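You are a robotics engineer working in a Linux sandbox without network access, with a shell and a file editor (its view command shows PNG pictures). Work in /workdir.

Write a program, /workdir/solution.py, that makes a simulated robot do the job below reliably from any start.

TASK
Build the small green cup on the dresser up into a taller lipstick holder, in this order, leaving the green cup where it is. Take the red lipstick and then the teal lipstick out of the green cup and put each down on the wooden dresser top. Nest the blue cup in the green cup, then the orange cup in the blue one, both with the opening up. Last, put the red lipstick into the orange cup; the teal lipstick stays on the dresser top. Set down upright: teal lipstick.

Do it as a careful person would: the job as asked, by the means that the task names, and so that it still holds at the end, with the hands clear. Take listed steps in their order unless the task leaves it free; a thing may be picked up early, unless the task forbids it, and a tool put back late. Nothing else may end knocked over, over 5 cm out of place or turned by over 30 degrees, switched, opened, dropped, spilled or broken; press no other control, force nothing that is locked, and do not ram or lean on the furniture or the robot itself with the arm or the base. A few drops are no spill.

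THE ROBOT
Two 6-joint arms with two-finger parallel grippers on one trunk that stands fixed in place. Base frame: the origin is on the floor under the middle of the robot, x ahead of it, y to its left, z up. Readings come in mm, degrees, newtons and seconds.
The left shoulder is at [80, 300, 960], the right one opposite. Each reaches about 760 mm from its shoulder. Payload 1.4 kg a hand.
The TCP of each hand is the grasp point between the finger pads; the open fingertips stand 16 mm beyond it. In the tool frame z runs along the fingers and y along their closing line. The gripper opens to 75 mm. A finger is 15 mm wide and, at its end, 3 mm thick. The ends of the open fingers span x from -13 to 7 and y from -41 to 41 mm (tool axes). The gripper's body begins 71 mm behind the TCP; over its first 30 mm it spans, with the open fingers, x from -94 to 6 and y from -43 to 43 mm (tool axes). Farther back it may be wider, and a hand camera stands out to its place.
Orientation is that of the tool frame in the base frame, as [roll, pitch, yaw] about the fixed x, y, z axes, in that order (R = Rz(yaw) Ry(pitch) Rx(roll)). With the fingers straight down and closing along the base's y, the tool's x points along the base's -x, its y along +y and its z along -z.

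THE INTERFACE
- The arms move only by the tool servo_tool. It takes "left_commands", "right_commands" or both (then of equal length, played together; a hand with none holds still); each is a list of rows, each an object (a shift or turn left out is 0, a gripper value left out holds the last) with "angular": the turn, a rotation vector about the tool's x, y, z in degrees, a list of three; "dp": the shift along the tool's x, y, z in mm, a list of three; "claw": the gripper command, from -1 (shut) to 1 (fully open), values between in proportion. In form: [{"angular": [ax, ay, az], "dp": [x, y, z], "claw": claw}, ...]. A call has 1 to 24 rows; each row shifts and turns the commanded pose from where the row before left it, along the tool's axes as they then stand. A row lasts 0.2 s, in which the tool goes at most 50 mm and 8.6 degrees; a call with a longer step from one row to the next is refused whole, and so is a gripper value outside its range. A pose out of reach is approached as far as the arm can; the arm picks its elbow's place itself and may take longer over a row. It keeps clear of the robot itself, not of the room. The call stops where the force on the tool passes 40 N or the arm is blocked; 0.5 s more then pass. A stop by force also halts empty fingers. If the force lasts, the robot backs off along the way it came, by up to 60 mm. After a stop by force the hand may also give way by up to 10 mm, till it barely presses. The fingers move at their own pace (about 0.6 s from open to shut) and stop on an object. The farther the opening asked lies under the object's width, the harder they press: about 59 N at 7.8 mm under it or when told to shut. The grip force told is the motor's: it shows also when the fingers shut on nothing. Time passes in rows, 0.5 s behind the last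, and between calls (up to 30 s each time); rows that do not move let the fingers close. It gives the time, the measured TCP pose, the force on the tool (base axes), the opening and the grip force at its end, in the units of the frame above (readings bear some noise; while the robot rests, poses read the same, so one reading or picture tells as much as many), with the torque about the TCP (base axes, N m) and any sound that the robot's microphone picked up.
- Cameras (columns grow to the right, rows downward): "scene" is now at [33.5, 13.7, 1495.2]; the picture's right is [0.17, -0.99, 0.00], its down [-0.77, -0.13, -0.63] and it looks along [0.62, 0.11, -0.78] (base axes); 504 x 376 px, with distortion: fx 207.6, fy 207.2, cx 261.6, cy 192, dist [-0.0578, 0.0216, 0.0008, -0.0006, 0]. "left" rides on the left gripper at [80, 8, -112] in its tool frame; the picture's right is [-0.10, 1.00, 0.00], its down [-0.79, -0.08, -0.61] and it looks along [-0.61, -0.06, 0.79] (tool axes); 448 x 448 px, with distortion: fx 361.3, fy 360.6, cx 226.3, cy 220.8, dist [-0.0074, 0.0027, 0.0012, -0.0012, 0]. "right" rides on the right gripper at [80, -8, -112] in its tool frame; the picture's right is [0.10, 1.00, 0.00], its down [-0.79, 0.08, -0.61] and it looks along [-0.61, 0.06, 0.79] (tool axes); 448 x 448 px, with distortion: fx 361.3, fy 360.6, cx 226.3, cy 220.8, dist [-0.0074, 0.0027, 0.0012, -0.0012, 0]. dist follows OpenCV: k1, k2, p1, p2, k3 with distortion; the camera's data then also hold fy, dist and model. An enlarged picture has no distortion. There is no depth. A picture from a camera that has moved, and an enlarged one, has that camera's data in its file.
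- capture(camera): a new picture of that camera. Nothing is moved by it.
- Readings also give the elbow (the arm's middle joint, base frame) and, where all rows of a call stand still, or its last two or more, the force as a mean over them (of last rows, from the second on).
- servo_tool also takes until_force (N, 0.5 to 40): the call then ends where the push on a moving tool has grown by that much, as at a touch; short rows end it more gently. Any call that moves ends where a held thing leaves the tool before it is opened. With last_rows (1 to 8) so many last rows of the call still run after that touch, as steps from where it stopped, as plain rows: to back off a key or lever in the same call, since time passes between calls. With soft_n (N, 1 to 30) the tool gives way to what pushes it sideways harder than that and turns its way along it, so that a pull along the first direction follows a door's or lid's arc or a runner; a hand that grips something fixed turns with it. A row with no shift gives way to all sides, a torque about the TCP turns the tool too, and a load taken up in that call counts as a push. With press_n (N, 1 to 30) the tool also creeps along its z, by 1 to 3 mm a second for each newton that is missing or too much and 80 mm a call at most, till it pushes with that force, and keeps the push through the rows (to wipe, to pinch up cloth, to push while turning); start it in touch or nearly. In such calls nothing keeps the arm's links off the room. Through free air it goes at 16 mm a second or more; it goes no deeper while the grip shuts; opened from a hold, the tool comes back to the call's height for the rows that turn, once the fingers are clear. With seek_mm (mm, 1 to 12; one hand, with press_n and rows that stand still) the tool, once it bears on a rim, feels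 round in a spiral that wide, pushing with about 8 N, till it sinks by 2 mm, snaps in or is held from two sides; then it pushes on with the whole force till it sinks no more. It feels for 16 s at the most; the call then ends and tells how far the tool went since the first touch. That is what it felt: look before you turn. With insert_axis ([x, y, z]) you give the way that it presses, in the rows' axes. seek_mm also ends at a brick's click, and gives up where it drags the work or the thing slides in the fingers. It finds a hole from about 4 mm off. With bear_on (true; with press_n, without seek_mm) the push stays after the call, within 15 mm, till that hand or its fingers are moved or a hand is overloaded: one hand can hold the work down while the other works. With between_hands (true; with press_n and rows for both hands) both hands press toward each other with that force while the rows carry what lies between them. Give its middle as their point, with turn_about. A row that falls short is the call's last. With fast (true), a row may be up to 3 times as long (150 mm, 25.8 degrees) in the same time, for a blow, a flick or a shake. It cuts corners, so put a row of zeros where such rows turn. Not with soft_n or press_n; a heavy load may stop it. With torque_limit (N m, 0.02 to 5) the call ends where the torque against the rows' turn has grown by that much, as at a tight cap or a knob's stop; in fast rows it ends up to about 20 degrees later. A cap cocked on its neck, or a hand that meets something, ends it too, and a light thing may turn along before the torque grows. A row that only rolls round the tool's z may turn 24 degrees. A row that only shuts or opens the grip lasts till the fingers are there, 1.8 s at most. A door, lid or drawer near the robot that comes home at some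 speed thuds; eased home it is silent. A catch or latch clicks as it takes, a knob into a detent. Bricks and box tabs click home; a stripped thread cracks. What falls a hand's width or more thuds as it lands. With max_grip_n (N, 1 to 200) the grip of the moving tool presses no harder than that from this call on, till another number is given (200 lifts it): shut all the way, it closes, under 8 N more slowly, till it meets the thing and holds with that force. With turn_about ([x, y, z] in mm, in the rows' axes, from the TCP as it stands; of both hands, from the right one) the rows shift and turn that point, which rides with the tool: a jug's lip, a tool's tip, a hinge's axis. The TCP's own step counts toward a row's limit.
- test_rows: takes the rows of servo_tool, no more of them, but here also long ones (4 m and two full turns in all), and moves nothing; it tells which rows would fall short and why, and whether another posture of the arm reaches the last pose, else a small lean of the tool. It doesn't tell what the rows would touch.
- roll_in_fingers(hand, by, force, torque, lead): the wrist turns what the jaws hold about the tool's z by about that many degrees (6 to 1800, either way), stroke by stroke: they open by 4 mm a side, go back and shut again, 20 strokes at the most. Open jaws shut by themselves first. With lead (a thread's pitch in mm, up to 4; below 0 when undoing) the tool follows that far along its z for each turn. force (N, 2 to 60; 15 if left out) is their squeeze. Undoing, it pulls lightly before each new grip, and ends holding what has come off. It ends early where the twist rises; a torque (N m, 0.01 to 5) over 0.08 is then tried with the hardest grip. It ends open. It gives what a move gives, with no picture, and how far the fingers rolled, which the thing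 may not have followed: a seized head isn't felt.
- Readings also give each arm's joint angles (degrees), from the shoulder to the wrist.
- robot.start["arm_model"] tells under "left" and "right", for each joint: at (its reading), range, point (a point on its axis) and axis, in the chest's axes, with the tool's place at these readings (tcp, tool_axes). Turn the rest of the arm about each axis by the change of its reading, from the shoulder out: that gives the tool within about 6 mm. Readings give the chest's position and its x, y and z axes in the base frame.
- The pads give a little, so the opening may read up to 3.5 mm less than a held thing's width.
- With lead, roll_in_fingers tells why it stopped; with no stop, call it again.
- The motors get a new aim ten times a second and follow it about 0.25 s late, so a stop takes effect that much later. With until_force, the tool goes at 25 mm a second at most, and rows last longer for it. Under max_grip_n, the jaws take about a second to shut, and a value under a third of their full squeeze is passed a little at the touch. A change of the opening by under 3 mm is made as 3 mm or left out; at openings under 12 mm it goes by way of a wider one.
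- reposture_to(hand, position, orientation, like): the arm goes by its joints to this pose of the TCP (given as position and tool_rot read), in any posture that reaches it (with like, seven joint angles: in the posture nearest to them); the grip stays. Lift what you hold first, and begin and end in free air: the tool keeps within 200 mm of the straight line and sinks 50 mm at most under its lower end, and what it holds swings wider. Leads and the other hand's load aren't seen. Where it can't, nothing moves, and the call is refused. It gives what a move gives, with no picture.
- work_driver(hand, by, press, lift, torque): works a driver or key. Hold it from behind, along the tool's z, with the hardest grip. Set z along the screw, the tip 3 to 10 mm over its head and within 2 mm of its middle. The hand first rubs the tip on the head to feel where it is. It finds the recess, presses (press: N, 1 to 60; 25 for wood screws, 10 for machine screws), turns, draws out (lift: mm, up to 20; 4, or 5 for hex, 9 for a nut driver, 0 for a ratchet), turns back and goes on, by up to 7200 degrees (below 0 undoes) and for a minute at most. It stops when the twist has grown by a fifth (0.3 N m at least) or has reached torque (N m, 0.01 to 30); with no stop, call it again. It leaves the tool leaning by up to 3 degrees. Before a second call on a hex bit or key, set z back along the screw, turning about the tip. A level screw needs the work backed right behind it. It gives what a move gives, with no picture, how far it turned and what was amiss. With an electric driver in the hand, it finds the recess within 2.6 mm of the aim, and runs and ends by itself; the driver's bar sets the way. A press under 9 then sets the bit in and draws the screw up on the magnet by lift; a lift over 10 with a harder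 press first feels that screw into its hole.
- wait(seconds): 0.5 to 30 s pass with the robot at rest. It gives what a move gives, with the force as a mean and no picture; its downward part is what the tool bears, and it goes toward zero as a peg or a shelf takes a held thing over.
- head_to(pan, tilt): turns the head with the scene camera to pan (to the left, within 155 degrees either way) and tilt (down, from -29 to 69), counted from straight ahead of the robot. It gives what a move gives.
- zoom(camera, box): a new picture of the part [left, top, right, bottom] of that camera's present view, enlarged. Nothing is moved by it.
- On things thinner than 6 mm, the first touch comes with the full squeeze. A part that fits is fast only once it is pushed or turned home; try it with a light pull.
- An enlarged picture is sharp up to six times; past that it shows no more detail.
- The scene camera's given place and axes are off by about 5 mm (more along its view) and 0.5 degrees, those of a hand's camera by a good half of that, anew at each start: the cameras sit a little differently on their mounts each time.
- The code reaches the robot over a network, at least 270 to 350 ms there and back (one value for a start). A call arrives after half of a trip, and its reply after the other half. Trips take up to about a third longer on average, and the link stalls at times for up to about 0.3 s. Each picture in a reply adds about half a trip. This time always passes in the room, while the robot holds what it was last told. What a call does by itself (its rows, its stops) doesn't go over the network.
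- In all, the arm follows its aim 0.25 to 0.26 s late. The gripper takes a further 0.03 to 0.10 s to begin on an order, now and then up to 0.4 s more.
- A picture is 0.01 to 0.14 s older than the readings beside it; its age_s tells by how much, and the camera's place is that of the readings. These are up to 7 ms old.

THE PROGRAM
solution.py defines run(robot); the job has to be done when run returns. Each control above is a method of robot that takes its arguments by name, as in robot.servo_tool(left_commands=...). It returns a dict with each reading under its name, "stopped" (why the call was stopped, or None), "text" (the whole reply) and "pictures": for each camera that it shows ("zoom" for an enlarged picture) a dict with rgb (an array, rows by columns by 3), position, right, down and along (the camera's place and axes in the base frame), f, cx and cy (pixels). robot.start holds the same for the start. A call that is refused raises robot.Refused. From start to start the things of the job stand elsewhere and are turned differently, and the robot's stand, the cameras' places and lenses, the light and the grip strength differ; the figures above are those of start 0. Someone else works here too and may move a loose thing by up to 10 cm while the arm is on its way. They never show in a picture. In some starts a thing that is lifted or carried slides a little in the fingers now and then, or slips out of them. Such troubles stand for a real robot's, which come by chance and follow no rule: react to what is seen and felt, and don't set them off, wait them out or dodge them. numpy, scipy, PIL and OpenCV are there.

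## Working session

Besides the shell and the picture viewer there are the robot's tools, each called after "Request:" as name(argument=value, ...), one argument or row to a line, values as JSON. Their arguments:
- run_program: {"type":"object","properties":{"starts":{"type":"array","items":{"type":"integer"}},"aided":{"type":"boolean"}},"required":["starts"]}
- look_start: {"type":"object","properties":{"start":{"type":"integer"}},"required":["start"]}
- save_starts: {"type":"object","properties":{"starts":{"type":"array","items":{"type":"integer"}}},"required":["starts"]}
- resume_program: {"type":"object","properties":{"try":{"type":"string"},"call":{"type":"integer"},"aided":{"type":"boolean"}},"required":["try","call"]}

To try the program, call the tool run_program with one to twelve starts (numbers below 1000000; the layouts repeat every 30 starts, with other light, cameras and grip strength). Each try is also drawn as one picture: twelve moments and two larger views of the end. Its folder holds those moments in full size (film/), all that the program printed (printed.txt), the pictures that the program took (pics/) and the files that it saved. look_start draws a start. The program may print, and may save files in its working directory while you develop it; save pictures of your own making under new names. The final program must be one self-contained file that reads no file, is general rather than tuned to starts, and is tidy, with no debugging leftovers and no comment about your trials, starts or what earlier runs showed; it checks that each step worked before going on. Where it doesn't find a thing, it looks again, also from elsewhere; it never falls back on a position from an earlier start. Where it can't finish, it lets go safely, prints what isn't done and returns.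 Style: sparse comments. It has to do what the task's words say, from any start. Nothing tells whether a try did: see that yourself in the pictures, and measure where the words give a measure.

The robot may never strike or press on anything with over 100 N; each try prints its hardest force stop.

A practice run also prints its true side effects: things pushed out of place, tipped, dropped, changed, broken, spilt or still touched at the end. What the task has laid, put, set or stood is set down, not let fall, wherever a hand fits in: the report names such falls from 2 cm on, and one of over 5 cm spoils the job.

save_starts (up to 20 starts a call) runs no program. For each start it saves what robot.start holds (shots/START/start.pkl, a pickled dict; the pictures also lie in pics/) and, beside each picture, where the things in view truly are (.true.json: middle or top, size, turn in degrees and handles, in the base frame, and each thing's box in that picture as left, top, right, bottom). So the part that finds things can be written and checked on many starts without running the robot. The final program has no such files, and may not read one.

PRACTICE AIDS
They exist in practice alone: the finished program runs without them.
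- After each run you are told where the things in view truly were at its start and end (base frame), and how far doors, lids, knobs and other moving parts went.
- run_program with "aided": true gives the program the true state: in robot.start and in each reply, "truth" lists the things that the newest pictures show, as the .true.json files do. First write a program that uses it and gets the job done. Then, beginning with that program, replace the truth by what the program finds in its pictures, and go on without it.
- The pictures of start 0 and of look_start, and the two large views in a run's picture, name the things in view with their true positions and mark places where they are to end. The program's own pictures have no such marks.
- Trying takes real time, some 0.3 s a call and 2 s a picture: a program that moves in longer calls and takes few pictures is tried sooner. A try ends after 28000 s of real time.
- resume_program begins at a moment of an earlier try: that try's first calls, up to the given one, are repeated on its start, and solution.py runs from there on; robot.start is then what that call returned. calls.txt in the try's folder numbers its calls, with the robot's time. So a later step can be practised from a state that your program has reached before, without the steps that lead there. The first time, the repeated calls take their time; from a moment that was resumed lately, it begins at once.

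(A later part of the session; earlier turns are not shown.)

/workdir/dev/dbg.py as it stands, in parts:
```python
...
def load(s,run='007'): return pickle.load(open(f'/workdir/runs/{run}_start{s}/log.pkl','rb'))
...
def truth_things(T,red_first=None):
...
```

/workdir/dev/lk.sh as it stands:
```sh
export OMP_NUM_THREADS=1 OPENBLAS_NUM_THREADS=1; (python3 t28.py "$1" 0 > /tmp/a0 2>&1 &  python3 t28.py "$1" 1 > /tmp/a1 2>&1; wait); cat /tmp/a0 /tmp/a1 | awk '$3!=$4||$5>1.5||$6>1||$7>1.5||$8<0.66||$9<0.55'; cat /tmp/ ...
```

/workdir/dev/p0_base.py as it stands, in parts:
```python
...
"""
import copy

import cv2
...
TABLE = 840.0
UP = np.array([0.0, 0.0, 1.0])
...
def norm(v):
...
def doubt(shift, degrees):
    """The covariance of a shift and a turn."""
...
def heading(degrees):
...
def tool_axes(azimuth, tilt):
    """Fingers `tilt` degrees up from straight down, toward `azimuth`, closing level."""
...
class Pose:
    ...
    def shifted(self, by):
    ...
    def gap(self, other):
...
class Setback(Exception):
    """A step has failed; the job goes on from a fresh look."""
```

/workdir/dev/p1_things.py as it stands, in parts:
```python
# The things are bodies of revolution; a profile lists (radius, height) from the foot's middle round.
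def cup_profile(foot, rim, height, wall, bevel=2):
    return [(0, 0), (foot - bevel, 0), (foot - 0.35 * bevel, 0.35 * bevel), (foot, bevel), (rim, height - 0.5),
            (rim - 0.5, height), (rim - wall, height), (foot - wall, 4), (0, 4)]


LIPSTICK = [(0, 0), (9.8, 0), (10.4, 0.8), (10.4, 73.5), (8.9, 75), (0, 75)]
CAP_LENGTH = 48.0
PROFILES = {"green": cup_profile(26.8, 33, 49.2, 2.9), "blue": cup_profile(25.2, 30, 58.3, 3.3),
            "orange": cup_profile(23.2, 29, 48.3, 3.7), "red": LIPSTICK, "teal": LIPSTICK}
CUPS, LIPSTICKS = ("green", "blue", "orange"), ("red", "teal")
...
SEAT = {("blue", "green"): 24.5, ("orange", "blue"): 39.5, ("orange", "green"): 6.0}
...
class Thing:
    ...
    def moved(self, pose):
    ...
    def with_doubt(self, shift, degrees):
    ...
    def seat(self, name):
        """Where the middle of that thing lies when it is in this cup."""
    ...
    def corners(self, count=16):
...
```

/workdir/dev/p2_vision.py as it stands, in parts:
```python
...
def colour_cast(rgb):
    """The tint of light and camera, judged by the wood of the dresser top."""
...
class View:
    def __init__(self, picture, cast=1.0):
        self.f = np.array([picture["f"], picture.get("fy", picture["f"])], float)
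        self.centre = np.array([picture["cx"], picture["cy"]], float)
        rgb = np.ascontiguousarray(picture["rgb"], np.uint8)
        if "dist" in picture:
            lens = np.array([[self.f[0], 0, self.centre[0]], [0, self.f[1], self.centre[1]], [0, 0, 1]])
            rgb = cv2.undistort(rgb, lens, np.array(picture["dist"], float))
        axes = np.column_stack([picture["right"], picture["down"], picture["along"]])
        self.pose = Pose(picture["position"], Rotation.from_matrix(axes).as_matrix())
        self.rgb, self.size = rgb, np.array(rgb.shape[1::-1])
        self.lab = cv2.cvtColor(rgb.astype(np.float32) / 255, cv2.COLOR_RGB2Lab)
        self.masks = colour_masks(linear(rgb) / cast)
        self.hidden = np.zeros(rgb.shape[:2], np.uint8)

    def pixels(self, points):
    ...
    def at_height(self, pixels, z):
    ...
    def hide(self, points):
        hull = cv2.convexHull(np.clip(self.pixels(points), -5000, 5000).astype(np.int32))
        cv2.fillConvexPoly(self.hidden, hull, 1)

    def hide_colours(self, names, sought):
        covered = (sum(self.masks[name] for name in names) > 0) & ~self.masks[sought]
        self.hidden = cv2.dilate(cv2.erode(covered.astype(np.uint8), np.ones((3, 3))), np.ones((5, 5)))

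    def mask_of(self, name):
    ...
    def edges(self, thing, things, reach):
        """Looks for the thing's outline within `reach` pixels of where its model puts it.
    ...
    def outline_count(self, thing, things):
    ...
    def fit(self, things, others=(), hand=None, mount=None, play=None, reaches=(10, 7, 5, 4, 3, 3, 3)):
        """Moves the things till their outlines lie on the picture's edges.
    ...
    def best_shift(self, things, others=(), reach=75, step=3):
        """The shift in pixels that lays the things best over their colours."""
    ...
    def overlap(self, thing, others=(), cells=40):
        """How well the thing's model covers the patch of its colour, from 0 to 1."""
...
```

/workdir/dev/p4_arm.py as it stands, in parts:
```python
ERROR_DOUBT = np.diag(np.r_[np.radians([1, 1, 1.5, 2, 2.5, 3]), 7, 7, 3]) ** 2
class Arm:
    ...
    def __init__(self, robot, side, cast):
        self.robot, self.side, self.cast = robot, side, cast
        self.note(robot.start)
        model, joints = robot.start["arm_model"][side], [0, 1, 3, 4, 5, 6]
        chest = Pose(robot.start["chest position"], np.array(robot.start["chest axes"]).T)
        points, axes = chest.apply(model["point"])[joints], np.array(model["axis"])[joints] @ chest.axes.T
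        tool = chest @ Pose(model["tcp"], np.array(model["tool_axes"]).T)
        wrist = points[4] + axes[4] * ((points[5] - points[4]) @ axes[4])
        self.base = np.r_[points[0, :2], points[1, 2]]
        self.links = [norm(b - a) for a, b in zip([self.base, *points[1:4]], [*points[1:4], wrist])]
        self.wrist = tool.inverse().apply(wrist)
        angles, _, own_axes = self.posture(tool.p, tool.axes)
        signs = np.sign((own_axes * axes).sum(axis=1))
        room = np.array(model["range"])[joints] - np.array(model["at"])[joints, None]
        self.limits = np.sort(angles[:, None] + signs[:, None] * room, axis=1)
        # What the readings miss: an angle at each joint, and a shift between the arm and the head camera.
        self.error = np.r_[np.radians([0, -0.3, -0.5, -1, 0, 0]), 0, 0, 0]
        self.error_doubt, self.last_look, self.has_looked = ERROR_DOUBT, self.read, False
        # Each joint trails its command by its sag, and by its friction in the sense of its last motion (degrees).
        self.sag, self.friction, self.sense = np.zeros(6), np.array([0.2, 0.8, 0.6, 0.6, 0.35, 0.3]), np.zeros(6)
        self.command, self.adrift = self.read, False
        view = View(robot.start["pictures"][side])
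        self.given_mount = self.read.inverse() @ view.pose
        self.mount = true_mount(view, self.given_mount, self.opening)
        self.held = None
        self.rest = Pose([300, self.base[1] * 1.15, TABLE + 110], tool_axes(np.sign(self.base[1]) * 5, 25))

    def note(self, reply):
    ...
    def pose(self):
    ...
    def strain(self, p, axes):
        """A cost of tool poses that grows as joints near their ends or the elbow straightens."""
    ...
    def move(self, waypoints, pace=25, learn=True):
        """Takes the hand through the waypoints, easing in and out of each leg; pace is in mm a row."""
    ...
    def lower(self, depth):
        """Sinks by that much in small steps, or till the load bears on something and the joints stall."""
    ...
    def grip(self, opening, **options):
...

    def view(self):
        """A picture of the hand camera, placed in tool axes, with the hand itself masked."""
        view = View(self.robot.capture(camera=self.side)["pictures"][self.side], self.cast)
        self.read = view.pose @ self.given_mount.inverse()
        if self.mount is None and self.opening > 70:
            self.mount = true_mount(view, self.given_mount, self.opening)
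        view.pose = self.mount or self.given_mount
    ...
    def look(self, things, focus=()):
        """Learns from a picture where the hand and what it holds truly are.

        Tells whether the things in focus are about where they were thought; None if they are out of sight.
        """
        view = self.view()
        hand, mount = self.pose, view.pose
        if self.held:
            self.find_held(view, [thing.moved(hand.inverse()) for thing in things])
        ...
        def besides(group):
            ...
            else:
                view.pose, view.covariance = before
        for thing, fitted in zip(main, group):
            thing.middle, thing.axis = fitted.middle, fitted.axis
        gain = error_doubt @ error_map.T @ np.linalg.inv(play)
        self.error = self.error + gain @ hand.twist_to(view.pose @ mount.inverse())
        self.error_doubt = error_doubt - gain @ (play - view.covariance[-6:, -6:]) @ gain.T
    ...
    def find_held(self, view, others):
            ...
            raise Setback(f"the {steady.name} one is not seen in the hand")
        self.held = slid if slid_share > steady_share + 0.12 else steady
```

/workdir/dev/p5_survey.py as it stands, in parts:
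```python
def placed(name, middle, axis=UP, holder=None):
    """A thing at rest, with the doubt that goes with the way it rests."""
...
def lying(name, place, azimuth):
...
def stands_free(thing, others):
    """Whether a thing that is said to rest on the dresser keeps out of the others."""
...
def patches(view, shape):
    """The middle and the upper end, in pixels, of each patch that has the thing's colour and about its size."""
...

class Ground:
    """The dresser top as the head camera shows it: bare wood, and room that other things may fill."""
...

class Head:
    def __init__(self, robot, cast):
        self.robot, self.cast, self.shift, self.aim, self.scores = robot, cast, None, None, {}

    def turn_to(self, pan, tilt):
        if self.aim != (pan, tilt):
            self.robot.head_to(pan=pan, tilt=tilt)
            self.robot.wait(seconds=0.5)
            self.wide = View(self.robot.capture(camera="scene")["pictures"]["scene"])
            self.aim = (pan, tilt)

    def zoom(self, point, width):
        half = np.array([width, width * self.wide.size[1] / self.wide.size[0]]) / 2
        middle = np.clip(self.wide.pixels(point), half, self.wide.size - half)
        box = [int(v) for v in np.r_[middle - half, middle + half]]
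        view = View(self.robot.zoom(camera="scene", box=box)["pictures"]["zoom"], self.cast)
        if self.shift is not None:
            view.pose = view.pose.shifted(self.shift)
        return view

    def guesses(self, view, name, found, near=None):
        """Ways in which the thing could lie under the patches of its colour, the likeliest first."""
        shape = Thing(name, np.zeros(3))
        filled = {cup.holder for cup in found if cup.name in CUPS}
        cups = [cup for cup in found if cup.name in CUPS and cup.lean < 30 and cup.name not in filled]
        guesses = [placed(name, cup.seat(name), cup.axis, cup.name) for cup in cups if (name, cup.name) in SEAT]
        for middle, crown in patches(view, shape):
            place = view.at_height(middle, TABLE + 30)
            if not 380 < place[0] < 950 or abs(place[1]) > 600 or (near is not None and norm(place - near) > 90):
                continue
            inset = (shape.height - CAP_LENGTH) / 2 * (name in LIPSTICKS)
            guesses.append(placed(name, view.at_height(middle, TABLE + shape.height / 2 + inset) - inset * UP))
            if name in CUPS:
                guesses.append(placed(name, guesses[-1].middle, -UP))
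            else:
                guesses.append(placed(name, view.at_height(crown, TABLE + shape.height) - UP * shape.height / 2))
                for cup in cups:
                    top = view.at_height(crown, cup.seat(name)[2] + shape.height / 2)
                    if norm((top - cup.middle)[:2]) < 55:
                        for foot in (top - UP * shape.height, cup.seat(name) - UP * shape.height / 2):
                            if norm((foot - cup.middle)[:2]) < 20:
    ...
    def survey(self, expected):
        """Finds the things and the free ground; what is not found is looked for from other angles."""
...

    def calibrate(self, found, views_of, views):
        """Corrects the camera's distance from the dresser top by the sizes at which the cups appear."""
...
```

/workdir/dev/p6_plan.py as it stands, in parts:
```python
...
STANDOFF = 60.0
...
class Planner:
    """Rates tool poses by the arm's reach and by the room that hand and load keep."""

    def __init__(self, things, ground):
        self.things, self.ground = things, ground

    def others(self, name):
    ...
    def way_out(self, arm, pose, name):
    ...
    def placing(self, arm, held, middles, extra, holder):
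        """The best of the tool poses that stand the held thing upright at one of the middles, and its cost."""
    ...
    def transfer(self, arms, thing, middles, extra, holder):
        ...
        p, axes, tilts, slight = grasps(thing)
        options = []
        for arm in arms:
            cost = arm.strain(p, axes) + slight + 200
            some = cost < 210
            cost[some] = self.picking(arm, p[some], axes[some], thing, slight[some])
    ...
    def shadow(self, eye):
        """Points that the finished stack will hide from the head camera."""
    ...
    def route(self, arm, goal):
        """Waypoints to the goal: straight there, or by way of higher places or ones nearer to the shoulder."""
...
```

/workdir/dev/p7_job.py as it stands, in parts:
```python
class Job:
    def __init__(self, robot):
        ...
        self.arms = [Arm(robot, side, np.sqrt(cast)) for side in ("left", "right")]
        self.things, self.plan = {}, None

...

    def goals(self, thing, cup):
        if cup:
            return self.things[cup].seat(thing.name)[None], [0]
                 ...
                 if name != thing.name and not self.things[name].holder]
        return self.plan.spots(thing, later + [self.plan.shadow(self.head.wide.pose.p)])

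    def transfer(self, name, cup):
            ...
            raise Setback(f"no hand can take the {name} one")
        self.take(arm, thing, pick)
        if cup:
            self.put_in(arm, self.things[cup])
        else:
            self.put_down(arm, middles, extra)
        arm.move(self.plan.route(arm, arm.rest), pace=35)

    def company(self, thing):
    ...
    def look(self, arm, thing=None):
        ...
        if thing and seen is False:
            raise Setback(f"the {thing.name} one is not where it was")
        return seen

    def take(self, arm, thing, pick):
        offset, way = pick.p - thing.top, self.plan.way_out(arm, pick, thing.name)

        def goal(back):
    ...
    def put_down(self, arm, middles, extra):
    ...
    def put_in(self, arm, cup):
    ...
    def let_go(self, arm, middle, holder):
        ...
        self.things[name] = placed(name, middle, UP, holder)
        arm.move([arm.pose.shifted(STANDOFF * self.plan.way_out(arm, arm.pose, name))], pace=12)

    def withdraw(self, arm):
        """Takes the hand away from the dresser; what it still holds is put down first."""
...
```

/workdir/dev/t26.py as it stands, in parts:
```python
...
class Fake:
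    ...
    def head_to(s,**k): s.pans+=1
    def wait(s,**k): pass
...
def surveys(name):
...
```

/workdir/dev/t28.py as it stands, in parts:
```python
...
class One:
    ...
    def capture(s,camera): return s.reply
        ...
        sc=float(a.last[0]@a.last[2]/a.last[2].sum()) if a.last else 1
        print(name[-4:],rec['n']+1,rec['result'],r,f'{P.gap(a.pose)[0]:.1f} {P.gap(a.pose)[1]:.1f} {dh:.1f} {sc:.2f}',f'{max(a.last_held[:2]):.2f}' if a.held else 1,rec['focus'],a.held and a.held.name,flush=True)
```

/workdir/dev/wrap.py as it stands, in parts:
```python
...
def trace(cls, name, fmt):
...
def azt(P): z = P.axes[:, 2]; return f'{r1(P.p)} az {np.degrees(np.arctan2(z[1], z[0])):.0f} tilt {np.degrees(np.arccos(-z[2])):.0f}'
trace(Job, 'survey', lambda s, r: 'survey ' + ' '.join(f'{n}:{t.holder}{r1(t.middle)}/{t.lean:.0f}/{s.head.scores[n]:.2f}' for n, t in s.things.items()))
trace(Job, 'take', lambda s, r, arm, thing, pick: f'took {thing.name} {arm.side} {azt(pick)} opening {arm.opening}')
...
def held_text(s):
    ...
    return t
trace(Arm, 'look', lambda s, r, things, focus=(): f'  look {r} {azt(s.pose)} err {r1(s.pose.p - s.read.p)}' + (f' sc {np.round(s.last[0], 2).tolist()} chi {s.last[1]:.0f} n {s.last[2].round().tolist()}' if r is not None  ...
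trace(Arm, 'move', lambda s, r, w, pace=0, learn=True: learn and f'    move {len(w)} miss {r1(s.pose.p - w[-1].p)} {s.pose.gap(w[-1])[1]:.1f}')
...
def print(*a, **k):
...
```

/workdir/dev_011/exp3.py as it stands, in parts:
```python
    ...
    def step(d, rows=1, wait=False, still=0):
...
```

```bash
cd /workdir/dev; python3 - <<'E'
s=open('p1_things.py').read()
s=s.replace('wall, bevel=2)','wall, bevel=5)').replace('cup_profile(26.8, 33, 49.2, 2.9)','cup_profile(27.3, 33, 50.7, 2.9)').replace('cup_profile(25.2, 30, 58.3, 3.3)','cup_profile(25.1, 30, 60.6, 3.3)').replace('cup_profile(23.2, 29, 48.3, 3.7)','cup_profile(23.1, 29, 51, 3.7)')
s=s.replace('wall, bevel=5)','wall)').replace('(foot - bevel, 0), (foot - 0.35 * bevel, 0.35 * bevel), (foot, bevel), (rim, height - 0.5),\n            (rim - 0.5, height), (rim - wall','(foot - 5, 0), (foot - 1.8, 1.8), (foot, 5), (rim, height - 0.5), (rim - 0.5, height),\n            (rim - wall')
open('p1_things.py','w').write(s)
E
sed -n 1,14p p1_things.py; cat > t32.py <<'E'
from t26 import *
out=[]
for d in sorted(glob.glob('/workdir/runs/012*/log.pkl')):
    name=d.split('/')[-2]; st,S=surveys(name); i,wide,zs=S[0]; T=st['truth']
    h=Head(Fake(wide,zs),colour_cast(st['pictures']['scene']['rgb'])); th,g=h.survey({}); tt=truth_things(T)
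    e=np.array([th[n].middle-tt[n].middle for n in CUPS])[:,:2]; l=np.mean([th[n].top for n in LIPSTICKS],0)-th['green'].middle
    print(name,h.shift.round(1),e.mean(0).round(1),(e-e.mean(0)).round(1).tolist(),l.round(1),[round(h.scores[n],2) for n in th])
E
python3 t32.py; bash lk.sh 013 | awk '$3!=$4||$8<0.7||$9<0.7||$7>3.5'
```

```text
# The things are bodies of revolution; a profile lists (radius, height) from the foot's middle round.
def cup_profile(foot, rim, height, wall):
    return [(0, 0), (foot - 5, 0), (foot - 1.8, 1.8), (foot, 5), (rim, height - 0.5), (rim - 0.5, height),
            (rim - wall, height), (foot - wall, 4), (0, 4)]


LIPSTICK = [(0, 0), (9.8, 0), (10.4, 0.8), (10.4, 73.5), (8.9, 75), (0, 75)]
CAP_LENGTH = 48.0
PROFILES = {"green": cup_profile(27.3, 33, 50.7, 2.9), "blue": cup_profile(25.1, 30, 60.6, 3.3),
            "orange": cup_profile(23.1, 29, 51, 3.7), "red": LIPSTICK, "teal": LIPSTICK}
CUPS, LIPSTICKS = ("green", "blue", "orange"), ("red", "teal")
# How far above a cup's foot the next cup comes to rest in it.
SEAT = {("blue", "green"): 24.5, ("orange", "blue"): 39.5, ("orange", "green"): 6.0}
FLOOR = 6.0
012_start1 [-10.6  -1.5  12.5] [-11.1   4.5] [[0.2, -0.2], [-0.3, 0.4], [0.1, -0.2]] [ 0.5 -0.2 55.6] [np.float64(0.94), np.float64(0.81), np.float64(0.88), np.float64(0.81), np.float64(0.98)]
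012_start18 [ 2.9  0.1 -3.1] [10.6  4.7] [[0.3, -0.2], [-0.1, 0.7], [-0.1, -0.4]] [ 0.2 -0.1 55.6] [np.float64(0.97), np.float64(0.84), np.float64(1.0), np.float64(0.96), np.float64(0.97)]
012_start2 [-2.2  0.6  2.3] [-14.6  12.7] [[0.6, -0.1], [1.4, 0.6], [-2.1, -0.4]] [ 0.  -0.4 55.6] [np.float64(1.01), np.float64(1.02), np.float64(0.96), np.float64(0.98), np.float64(1.01)]
012_start23 [ 6.3  0.6 -6.2] [0.6 4.3] [[0.5, 0.4], [-0.9, 0.2], [0.4, -0.6]] [-0.  -0.1 55.7] [np.float64(1.02), np.float64(0.88), np.float64(0.95), np.float64(0.98), np.float64(0.96)]
012_start24 [ 1.1 -0.  -1.1] [0.8 1.9] [[0.5, 0.0], [-0.8, 0.2], [0.3, -0.3]] [ 0.2 -0.1 55.7] [np.float64(0.98), np.float64(0.92), np.float64(0.98), np.float64(0.99), np.float64(0.99)]
012_start29 [ 5.5  0.4 -6.6] [-8.1  1. ] [[-0.1, 0.0], [-1.0, 0.2], [1.1, -0.2]] [ 0.5  0.  55.6] [np.float64(0.96), np.float64(0.88), np.float64(1.01), np.float64(0.97), np.float64(0.95)]
012_start3 [-3.6 -0.3  4.4] [-3.1 -0.5] [[0.3, -0.1], [0.9, 0.4], [-1.2, -0.3]] [ 0.3 -0.2 55.6] [np.float64(0.94), np.float64(0.91), np.float64(0.98), np.float64(0.9), np.float64(1.0)]
012_start4 [-5.1 -1.2  6.4] [-6.  -7.4] [[0.4, 0.1], [-0.1, 0.0], [-0.2, -0.1]] [ 0.1  0.2 55.6] [np.float64(1.01), np.float64(0.95), np.float64(0.96), np.float64(0.88), np.float64(1.0)]
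012_start5 [ 1.1 -0.1 -1.6] [4.3 1.6] [[0.0, -0.1], [0.3, 0.4], [-0.3, -0.2]] [ 0.1 -0.3 55.4] [np.float64(0.98), np.float64(0.98), np.float64(0.97), np.float64(0.96), np.float64(0.85)]
012_start6 [-4.7 -0.7  5.7] [-0.8  8.8] [[-0.1, -0.0], [-0.9, 0.2], [1.0, -0.1]] [ 0.1  0.  55.7] [np.float64(1.02), np.float64(0.97), np.float64(1.0), np.float64(0.96), np.float64(0.96)]
012_start7 [ 4.7 -0.1 -6. ] [9.2 4.4] [[0.1, 0.1], [1.1, 0.1], [-1.2, -0.2]] [ 0.1 -0.1 55.4] [np.float64(0.91), np.float64(0.84), np.float64(1.0), np.float64(0.75), np.float64(1.0)]
012_start8 [-6.1 -0.8  7.6] [-12.   -3.2] [[0.2, 0.1], [-0.0, 0.3], [-0.2, -0.4]] [ 0.   0.2 55.7] [np.float64(1.01), np.float64(0.97), np.float64(0.95), np.float64(0.91), np.float64(1.0)]
3008 94 False True 1.1 0.2 0.0 0.81 1 ['orange'] None
3008 148 None True 1.5 0.4 0.0 0.87 0.88 ['orange', 'green', 'blue'] red
3010 141 True True 0.6 0.2 10.1 0.70 0.89 [] red
3012 108 False False 0.0 0.0 1.3 0.24 0.94 [] orange
3014 59 None True 2.5 0.5 0.0 0.58 0.95 [] teal
3014 145 True True 1.0 0.4 8.0 0.91 0.87 [] orange
3014 147 setback True 3.8 0.8 0.6 0.74 0.96 [] orange
3002 17 None None 0.0 0.0 4.0 1.00 0.72 [] red
3002 108 setback True 2.6 0.7 1.2 0.89 0.97 ['blue', 'green'] orange
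3002 130 False True 2.5 0.4 0.0 0.90 1 ['orange'] None
3016 164 True True 0.9 0.3 0.0 0.64 1.00 [] red
3026 105 True True 0.5 0.2 5.3 0.88 0.81 ['blue', 'green'] orange
3026 108 True True 0.9 0.1 3.7 0.95 0.98 ['blue', 'green'] orange
3026 111 True True 0.8 0.1 3.7 0.95 0.95 ['blue', 'green'] orange
3026 137 None True 2.6 0.3 0.0 0.94 0.94 ['orange', 'green', 'blue'] red
394
```

```bash
cd /workdir/dev; cat > t33.py <<'E'
# things that moved between surveys without having been carried
import re,sys,glob,numpy as np
for f in sorted(glob.glob('/workdir/runs/'+sys.argv[1]+'*/trace.txt')):
    prev={}; out=[]; low=1; n=0
    for line in open(f):
        if '] survey' in line:
            now={m[0]:(m[1],np.array(eval(m[2])),float(m[3]),float(m[4])) for m in re.findall(r'(\w+):(\w+)(\[.*?\])/(\d+)/([\d.]+)',line)}
            for k,v in now.items():
                low=min(low,v[3])
                if k in prev and np.linalg.norm((v[1]-prev[k])[:2])>5: out.append(f"{line.split()[0]}{k} {(v[1]-prev[k]).round().tolist()} lean {v[2]:.0f}")
            prev={k:v[1] for k,v in now.items()}; last=now
        m=re.search(r'took (\w+)',line)
        if m: took=m[1]; n+=1
        m=re.search(r'let go at (\[.*?\])',line)
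        if m: prev[took]=np.array(eval(m[1]))
        if 'Looking again' in line or 'Not done' in line or 'Error' in line: out.append(line.strip()[:90])
    print(f.split('/')[-2][4:],n,f'low {low:.2f}',' '.join(f'{k[0]}<{v[0][0]}/{v[2]:.0f}' for k,v in last.items()),out[:9])
E
python3 t33.py 013; grep -n -B6 -A3 "setback" ../runs/013_start3023/trace.txt | cut -c1-250
```

```text
start3000 5 low 0.72 g<N/0 b<g/1 o<b/1 t<N/0 r<o/0 []
start3002 6 low 0.76 g<N/0 b<g/2 o<b/2 t<N/0 r<o/0 ['Looking again: the orange one is not seen in the hand.', 'Looking again: the orange one is not where it was.', '[187]red [-7.0, 0.0, 0.0] lean 0']
start3008 5 low 0.69 g<N/0 b<g/1 o<b/1 t<N/0 r<o/0 ['Looking again: the orange one is not where it was.']
start3009 0 low 0.86 g<N/0 o<N/0 t<g/0 r<g/0 ['Looking again: the blue one is not to be seen.', 'Looking again: the blue one is not to be seen.', 'Looking again: the blue one is not to be seen.', 'Looking again: the blue one is not to be seen.', 'Looking again: the blue one is not to be seen.', 'Looking again: the blue one is not to be seen.', 'Looking again: the blue one is not to be seen.', 'Looking again: the blue one is not to be seen.', 'Looking again: the blue one is not to be seen.']
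start3010 5 low 0.71 g<N/0 b<g/1 o<b/1 t<N/0 r<o/0 []
start3011 5 low 0.71 g<N/0 b<g/1 o<b/1 t<N/0 r<o/0 ['[141]red [-7.0, 1.0, 0.0] lean 0']
start3012 5 low 0.70 g<N/0 b<g/2 o<b/3 t<N/0 r<o/0 ['[154]red [-7.0, 1.0, 0.0] lean 0']
start3013 2 low 0.54 g<N/0 o<N/1 t<N/0 r<N/0 b<N/85 ['Looking again: the red one is not where it was.', 'Looking again: the red one is not where it was.', '[92]blue [1.0, 9.0, 0.0] lean 85', 'Looking again: the red one is not where it was.', 'Looking again: no hand can take the blue one.', 'Looking again: no hand can take the blue one.', 'Looking again: no hand can take the blue one.', 'Looking again: no hand can take the blue one.', '[322]blue [2.0, 5.0, 0.0] lean 85']
start3014 6 low 0.76 g<N/0 b<g/2 o<b/2 t<N/0 r<o/0 ['Looking again: the orange one has met something on its way down.', 'Looking again: the orange one is not seen in the hand.', '[164]orange [6.0, -2.0, -0.0] lean 0', '[222]red [-5.0, -2.0, 0.0] lean 0']
start3016 5 low 0.71 g<N/0 b<g/1 o<b/2 t<N/0 r<o/0 ['[172]red [-6.0, 1.0, 0.0] lean 0']
start3023 5 low 0.74 g<N/0 b<g/2 o<b/0 t<N/0 r<o/0 ['Looking again: the teal one is harder to reach than it seemed.', '[153]red [-5.0, -2.0, 0.0] lean 0']
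start3026 5 low 0.75 g<N/0 b<g/2 o<b/1 t<N/0 r<o/0 ['[148]red [-6.0, 1.0, -0.0] lean 0']
21-[34]     move 1 miss [0.3, 0.2, -0.0] 0.5
22-[34] let go at [725.0, 140.0, 877.5] in None
23-[35]     move 1 miss [0.1, -0.6, 4.0] 0.7
24-[39] survey green:None[682.8, 48.9, 864.6]/0/0.93 blue:None[577.5, 240.6, 868.9]/0/0.91 orange:None[584.1, -88.8, 864.2]/0/1.02 teal:green[679.4, 37.8, 882.8]/0/1.02 red:None[722.2, 137.7, 877.3]/0/0.88
25-[40]     move 1 miss [0.2, 0.5, -1.4] 0.3
26-[41]   look True [605.6, 3.3, 953.1] az 23 tilt 68 err [-4.9, -13.1, 3.8] sc [0.98, 0.93] chi 5 n [120.0, 48.0]
27:  [41] take setback: the teal one is harder to reach than it seemed 
28-Looking again: the teal one is harder to reach than it seemed.
29-[43]     move 1 miss [-1.5, -1.0, -3.9] 0.4
30-[44]     move 1 miss [-1.6, -1.0, 1.2] 0.3
```

```bash
cd /workdir/dev; python3 - <<'E'
s=open('p5_survey.py').read()
a=s.index('class Ground:'); b=s.index('class Head:')
ground=s[a:b]
head=s[:a]+'''def guesses(view, name, found, near=None):
    """Ways in which the thing could rest under the patches of its colour, the likeliest first."""
    shape = Thing(name, np.zeros(3))
    filled = {cup.holder for cup in found if cup.name in CUPS}
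    cups = [cup for cup in found if cup.name in CUPS and cup.lean < 30 and cup.name not in filled]
    options = [placed(name, cup.seat(name), cup.axis, cup.name) for cup in cups if (name, cup.name) in SEAT]
    inset = (shape.height - CAP_LENGTH) / 2 * (name in LIPSTICKS)
    for middle, crown in patches(view, shape):
        place = view.at_height(middle, TABLE + 30)
        if not 380 < place[0] < 950 or abs(place[1]) > 600 or (near is not None and norm(place - near) > 90):
            continue
        options.append(placed(name, view.at_height(middle, TABLE + shape.height / 2 + inset) - inset * UP))
        if name in CUPS:
            options.append(placed(name, options[-1].middle, -UP))
        else:
            options.append(placed(name, view.at_height(crown, TABLE + shape.height) - UP * shape.height / 2))
            for cup in cups:
                top = view.at_height(crown, cup.seat(name)[2] + shape.height / 2)
                for foot in (top - UP * shape.height, cup.seat(name) - UP * shape.height / 2):
                    if norm((top - cup.middle)[:2]) < 55 and norm((foot - cup.middle)[:2]) < 20:
                        options.append(placed(name, (top + foot) / 2, top - foot, cup.name))
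        for azimuth in range(0, 360, 20):
            options.append(lying(name, view.at_height(middle, TABLE + shape.radius) - inset * heading(azimuth), azimuth))
    options = [option for option in options if stands_free(option, found)]
    scores = [view.overlap(option, found, cells=24) + 0.1 * (option.lean < 30) + 0.1 * bool(option.holder)
              for option in options]
    return [options[i] for i in np.argsort(scores)[::-1] if scores[i] > 0.2]


def find(name, found, overview, closer, expected=None):
    """The thing and the view that shows it, or None. `closer` gives a good view of a rough guess."""
    unknown = set(PROFILES) - {name, *(thing.name for thing in found)}
    overview.hide_colours(unknown, name)
    known = [placed(name, expected.middle, expected.axis, expected.holder)] if expected else []
    known = [guess for guess in known if guess.holder in (None, *(cup.name for cup in found))
             and overview.overlap(guess, found) > 0.2]
    tried, best, best_score = [], None, 0.6
    for rough in known + guesses(overview, name, found):
        if len(tried) == 5 or best_score > 0.75:
            break
        if any(norm(rough.middle - place) < 70 for place in tried):
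            continue
        tried.append(rough.middle)
        view = closer(rough)
        view.hide_colours(unknown, name)
        options = guesses(view, name, found, rough.middle)
        upright, fallen = ([option for option in options if (option.lean < 30) == kind][:4] for kind in (True, False))
        for guess in [rough] * (rough in known) + upright + fallen:
            if name in CUPS and not guess.holder:
                shift = view.best_shift([guess], found, reach=24, step=2)
                guess.middle = view.at_height(view.pixels(guess.middle) + shift, guess.middle[2])
            (share, count), = view.fit([guess], found, reaches=(12, 8, 5, 4, 3))
            score = 0.5 * share + 0.5 * view.overlap(guess, found) + 0.05 * (guess.lean < 30)
            if score > best_score and count > 10 and stands_free(guess, found):
                best, best_score = (guess, view), score
    return best


def refine(thing, view, found):
    """Fits the thing once more, now that all that may hide it is known."""
    view.hide_colours((), thing.name)
    if thing.name in LIPSTICKS and thing.lean < 11:
        # So slight a lean cannot last.
        thing.middle, thing.axis = thing.top - UP * thing.height / 2, UP
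        thing.doubt = doubt([5, 5, 1], 0.2)
    view.fit([thing], [other for other in found if other is not thing], reaches=(5, 4, 3, 3))
    thing.doubt = 2 * view.covariance[:6, :6] + doubt([1.5, 1.5, 0.5], 0.3)


'''+ground+'''class Head:
    def __init__(self, robot, cast):
        self.robot, self.cast = robot, cast
        self.shift, self.aim, self.wide, self.views = None, None, None, []

    def turn_to(self, pan, tilt):
        if self.aim != (pan, tilt):
            self.robot.head_to(pan=pan, tilt=tilt)
            self.robot.wait(seconds=0.5)
            self.wide = View(self.robot.capture(camera="scene")["pictures"]["scene"])
            self.aim = (pan, tilt)

    def zoom(self, point, width):
        half = np.array([width, width * self.wide.size[1] / self.wide.size[0]]) / 2
        middle = np.clip(self.wide.pixels(point), half, self.wide.size - half)
        box = [int(v) for v in np.r_[middle - half, middle + half]]
        view = View(self.robot.zoom(camera="scene", box=box)["pictures"]["zoom"], self.cast)
        if self.shift is not None:
            view.pose = view.pose.shifted(self.shift)
        return view

    def closer(self, thing):
        for view in self.views:
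            if (np.abs(view.pixels(thing.corners()) - view.size / 2) < view.size / 2 - 25).all():
                return view
        self.views.append(self.zoom(thing.middle, 84))
        return self.views[-1]

    def survey(self, names, expected):
        """Finds the things, and gives the first overview too. What is not found is sought further to the sides."""
        found, views_of, overviews = [], {}, []
        for pan, tilt in ((3, 48), (25, 50), (-25, 50)):
            self.turn_to(pan, tilt)
            overviews.append(self.zoom(heading(pan) * 620 + UP * TABLE, 250))
            self.views = []
            for name in names:
                result = name not in views_of and find(name, found, overviews[-1], self.closer, expected.get(name))
                if result:
                    found.append(result[0])
                    views_of[name] = result[1]
            if self.shift is None:
                self.calibrate(found, views_of, overviews + self.views)
            if len(found) == len(names):
                break
        for thing in found:
            refine(thing, views_of[thing.name], found)
        return {thing.name: thing for thing in found}, overviews[0]

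'''+s[s.index('    def calibrate('):]
open('p5_survey.py','w').write(head)

s=open('p1_things.py').read()
s=s.replace('"red": LIPSTICK, "teal": LIPSTICK','"teal": LIPSTICK, "red": LIPSTICK')
open('p1_things.py','w').write(s)

s=open('p2_vision.py').read()
s=s.replace('''        self.hidden = np.zeros(rgb.shape[:2], np.uint8)
''','''        self.hidden = self.blocked = np.zeros(rgb.shape[:2], np.uint8)
''').replace('cv2.fillConvexPoly(self.hidden, hull, 1)','self.hidden = cv2.fillConvexPoly(self.blocked, hull, 1)')
s=s.replace("np.ones((3, 3))), np.ones((5, 5)))\n","np.ones((3, 3))), np.ones((5, 5))) | self.blocked\n")
s=s.replace('''    def hide_colours(self, names, sought):
''','''    def hide_colours(self, names, sought):
        """Leaves out what shows these colours, since such things may stand before the one that is sought."""
''')
open('p2_vision.py','w').write(s)

s=open('p4_arm.py').read()
s=s.replace('''        self.held = None
        self.rest''','''        self.held, self.strays = None, []
        self.rest''')
s=s.replace('''        Tells whether the things in focus are about where they were thought; None if they are out of sight.
        """
        view = self.view()
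''','''        Tells whether the things in focus are about where they were thought; None if they are out of sight.
        Other things that ought to show plainly and do not are noted as strays.
        """
        view, self.strays = self.view(), []
''')
s=s.replace('''                view.pose, view.covariance = before
''','''                view.pose, view.covariance = before
                self.strays = [thing.name for thing in in_sight if thing not in main
                               and view.outline_count(thing, besides([])) > 60
                               and view.overlap(thing, besides([thing])) < 0.3]
''')
s=s.replace('slid_share > steady_share + 0.12','slid_share > steady_share + (0.06 if slid.name in CUPS else 0.15)')
open('p4_arm.py','w').write(s)

s=open('p6_plan.py').read()
s=s.replace('''    def __init__(self, things, ground):
        self.things, self.ground = things, ground
''','''    def __init__(self, things, ground, bad_grasps):
        self.things, self.ground, self.bad_grasps = things, ground, bad_grasps
''')
s=s.replace('''        options = []
        for arm in arms:
            cost = arm.strain(p, axes) + slight + 200
''','''        for bad in self.bad_grasps:
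            if norm(bad.p - thing.top) < 35:
                slight = slight + 0.8 * np.exp(-(np.linalg.norm(axes[:, :, 2] - bad.axes[:, 2], axis=1) / 0.25) ** 2)
        options = []
        for arm in arms:
            cost = arm.strain(p, axes) + slight + 200
''')
open('p6_plan.py','w').write(s)

s=open('p7_job.py').read()
a=s.index('        self.things, self.plan = {}, None'); b=s.index('    def goals(')
s=s[:a]+'''        self.troubles = (Setback, robot.Refused)
        self.things, self.plan, self.bad_grasps = {}, None, []
        self.bound_for, self.wary = None, True

    def survey(self):
        self.things, overview = self.head.survey(PROFILES, self.things)
        self.plan = Planner(self.things, Ground(overview, self.things.values()), self.bad_grasps)
        for arm in self.arms:
            if len(self.things) < len(PROFILES):
                self.search(arm)
                self.plan.ground = Ground(overview, self.things.values())

    def search(self, arm):
        """Looks over the dresser top with a hand camera for what the head has not found."""
        side = np.sign(arm.base[1])
        for y, azimuth in ((300, -5), (300, -35), (100, -10)):
            if len(self.things) < len(PROFILES):
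                arm.move(self.plan.route(arm, Pose([450, side * y, TABLE + 210], tool_axes(side * azimuth, 22))))
                arm.look(list(self.things.values()))
                view = arm.view()
                view.pose = arm.pose @ view.pose
                for name in [name for name in PROFILES if name not in self.things]:
                    result = find(name, list(self.things.values()), view, lambda rough: view)
                    if result:
                        self.things[name] = result[0].with_doubt([5, 5, 0.5], 0.5)
        arm.move(self.plan.route(arm, arm.rest), pace=35)

    def steps_left(self):
        """Each thing that is still to be moved and the cup that it goes into, None standing for the dresser top."""
        missing = [name for name in PROFILES if name not in self.things]
        if missing:
            raise Setback(f"the {' and the '.join(missing)} one is not to be seen")
        red, teal, blue, orange = (self.things[name] for name in ("red", "teal", "blue", "orange"))
        nested = blue.holder == "green"
        stacked = nested and orange.holder == "blue"
        filled = stacked and red.holder == "orange"
        steps = [("red", None, red.holder and not filled), ("teal", None, teal.holder or teal.lean > 10),
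                 ("orange", None, orange.holder and not stacked), ("blue", "green", not nested),
                 ("orange", "blue", not stacked), ("red", "orange", not filled)]
        return [(name, cup) for name, cup, due in steps if due]

'''+s[b:]
s=s.replace('''        self.take(arm, thing, pick)
        if cup:
            self.put_in(arm, self.things[cup])
        else:
            self.put_down(arm, middles, extra)
        arm.move(self.plan.route(arm, arm.rest), pace=35)
''','''        self.bound_for = cup
        self.bad_grasps.append(pick)
        self.take(arm, thing, pick)
        self.bad_grasps.pop()
        if cup:
            self.put_in(arm, self.things[cup])
        else:
            self.put_down(arm, middles, extra)
        self.wary = True
''')
s=s.replace('''            raise Setback(f"the {thing.name} one is not where it was")
        return seen
''','''            raise Setback(f"the {thing.name} one is not where it was")
        if self.wary and (arm.strays or seen is False):
            self.wary = False
            raise Setback("something does not stand where it did")
        return seen
''')
s=s.replace('''        arm.move([arm.pose.shifted(STANDOFF * self.plan.way_out(arm, arm.pose, name))], pace=12)
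''','''        arm.move([arm.pose.shifted(STANDOFF * self.plan.way_out(arm, arm.pose, name))], pace=12)
        arm.move(self.plan.route(arm, arm.rest), pace=35)
''')
a=s.index('    def withdraw(')
s=s[:a]+'''    def unload(self, arm):
        """After a setback the load gets one more try at its cup, if that can be seen; else it is put down."""
        load, cup, self.bound_for = arm.held.moved(arm.pose), self.bound_for, None
        below = [thing.top[2] for thing in self.things.values()
                 if norm((thing.middle - load.foot)[:2]) < thing.radius + load.radius + 10]
        arm.move([arm.pose.shifted(max(max(below, default=TABLE) + 25 - load.foot[2], 0) * UP)], pace=10)
        seen, _ = self.head.survey([name for name in PROFILES if name in self.things], self.things)
        self.things.update(seen)
        if cup in seen and self.plan.placing(arm, arm.held, *self.goals(load, cup), cup)[1] < 15:
            self.put_in(arm, seen[cup])
        else:
            self.put_down(arm, *self.goals(load, None, [load.corners()]))

    def withdraw(self, arm):
        """Takes the hand, empty, away from the dresser."""
        if arm.pose.gap(arm.rest)[0] < 40:
            return
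        arm.error_doubt = ERROR_DOUBT
        if arm.is_holding():
            self.unload(arm)
        else:
            arm.held = None
            arm.grip(75)
            arm.move([arm.pose.shifted(30 * self.plan.way_out(arm, arm.pose, None))], pace=12)
            arm.move(self.plan.route(arm, arm.rest), pace=35)

    def advance(self):
        """Looks at what has been done and takes the next step. Tells whether there was none left."""
        for arm in self.arms:
            self.withdraw(arm)
        self.survey()
        steps = self.steps_left()
        if steps:
            self.transfer(*steps[0])
        return not steps

    def give_up(self):
        self.bound_for, self.wary = None, False
        for arm in self.arms:
            with contextlib.suppress(*self.troubles):
                self.withdraw(arm)
            with contextlib.suppress(*self.troubles):
                if arm.is_holding():
                    arm.lower(arm.held.moved(arm.pose).foot[2] - TABLE + 10)
                    arm.held = None
                    self.withdraw(arm)
        try:
            self.survey()
            for name, cup in self.steps_left():
                print(f"Not done: putting the {name} one {f'into the {cup} cup' if cup else 'upright on the dresser top'}.")
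        except self.troubles as trouble:
            print(f"Not done: the holder is not known to be complete, for {trouble}.")

    def work(self):
        for arm in self.arms:
            arm.move([arm.rest])
        setbacks = 0
        for _ in range(24):
            try:
                if self.advance():
                    return
                setbacks = 0
            except self.troubles as trouble:
                print(f"Looking again: {trouble}.")
                setbacks += 1
                if setbacks == 6:
                    break
        self.give_up()


def run(robot):
    Job(robot).work()


'''
s=s.replace('''    def goals(self, thing, cup):
''','''    def goals(self, thing, cup, avoid=()):
        """The places where the thing's middle may come to rest, and their costs."""
''').replace("later + [self.plan.shadow(self.head.wide.pose.p)])","[*later, *avoid, self.plan.shadow(self.head.wide.pose.p)])")
open('p7_job.py','w').write(s)
s=open('p0_base.py').read().replace('import copy\n','import contextlib\nimport copy\n'); open('p0_base.py','w').write(s)
s=open('p4_arm.py').read()
s=s.replace('''    def view(self):''','''    def is_holding(self):
        """Whether the load is still between the fingers, which shut further once it is gone."""
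        self.note(self.robot.wait(seconds=1))
        return self.held is not None and abs(self.opening - 2 * self.held.radius + 3) < 9

    def view(self):''')
open('p4_arm.py','w').write(s)
s=open('wrap.py').read()
s=s.replace('{s.head.scores[n]:.2f}','{SCORES.get(n, 0):.2f}').replace("trace(Job, 'survey'","""SCORES = {}
_find = find
def find(name, found, *a):
    r = _find(name, found, *a)
    if r:
        p, nn, f, w = r[1].edges(r[0], [r[0], *found], 3)
        SCORES[name] = 0.5 * r[1].overlap(r[0], found) + 0.5 * np.mean((w > 0) & (np.abs(((f - r[1].pixels(p)) * nn).sum(1)) < 1.5))
    return r
trace(Job, 'survey'""").replace("+ held_text(s))","+ (f' STRAYS {s.strays}' if s.strays else '') + held_text(s))")
open('wrap.py','w').write(s)
E
sed -i 's/h.survey({})/h.survey(PROFILES,{})/; s/h.scores\[n\]/1/' t26.py t27.py t32.py
sed -i "s/rec\['focus'\],a.held and a.held.name,flush/rec['focus'],a.held and a.held.name,'STRAYS'+str(a.strays) if a.strays else '',flush/" t28.py
bash mk.sh; bash sv.sh '013' ; bash lk.sh 013 >/dev/null; grep -h "STRAYS\|False" /tmp/a0 /tmp/a1
```

```text
1478 ../solution.py
67
3008 94 False True 1.1 0.2 0.0 0.81 1 ['orange'] None 
3012 108 False False 0.0 0.0 1.3 0.24 0.94 [] orange 
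3002 130 False True 2.5 0.4 0.0 0.90 1 ['orange'] None 
```

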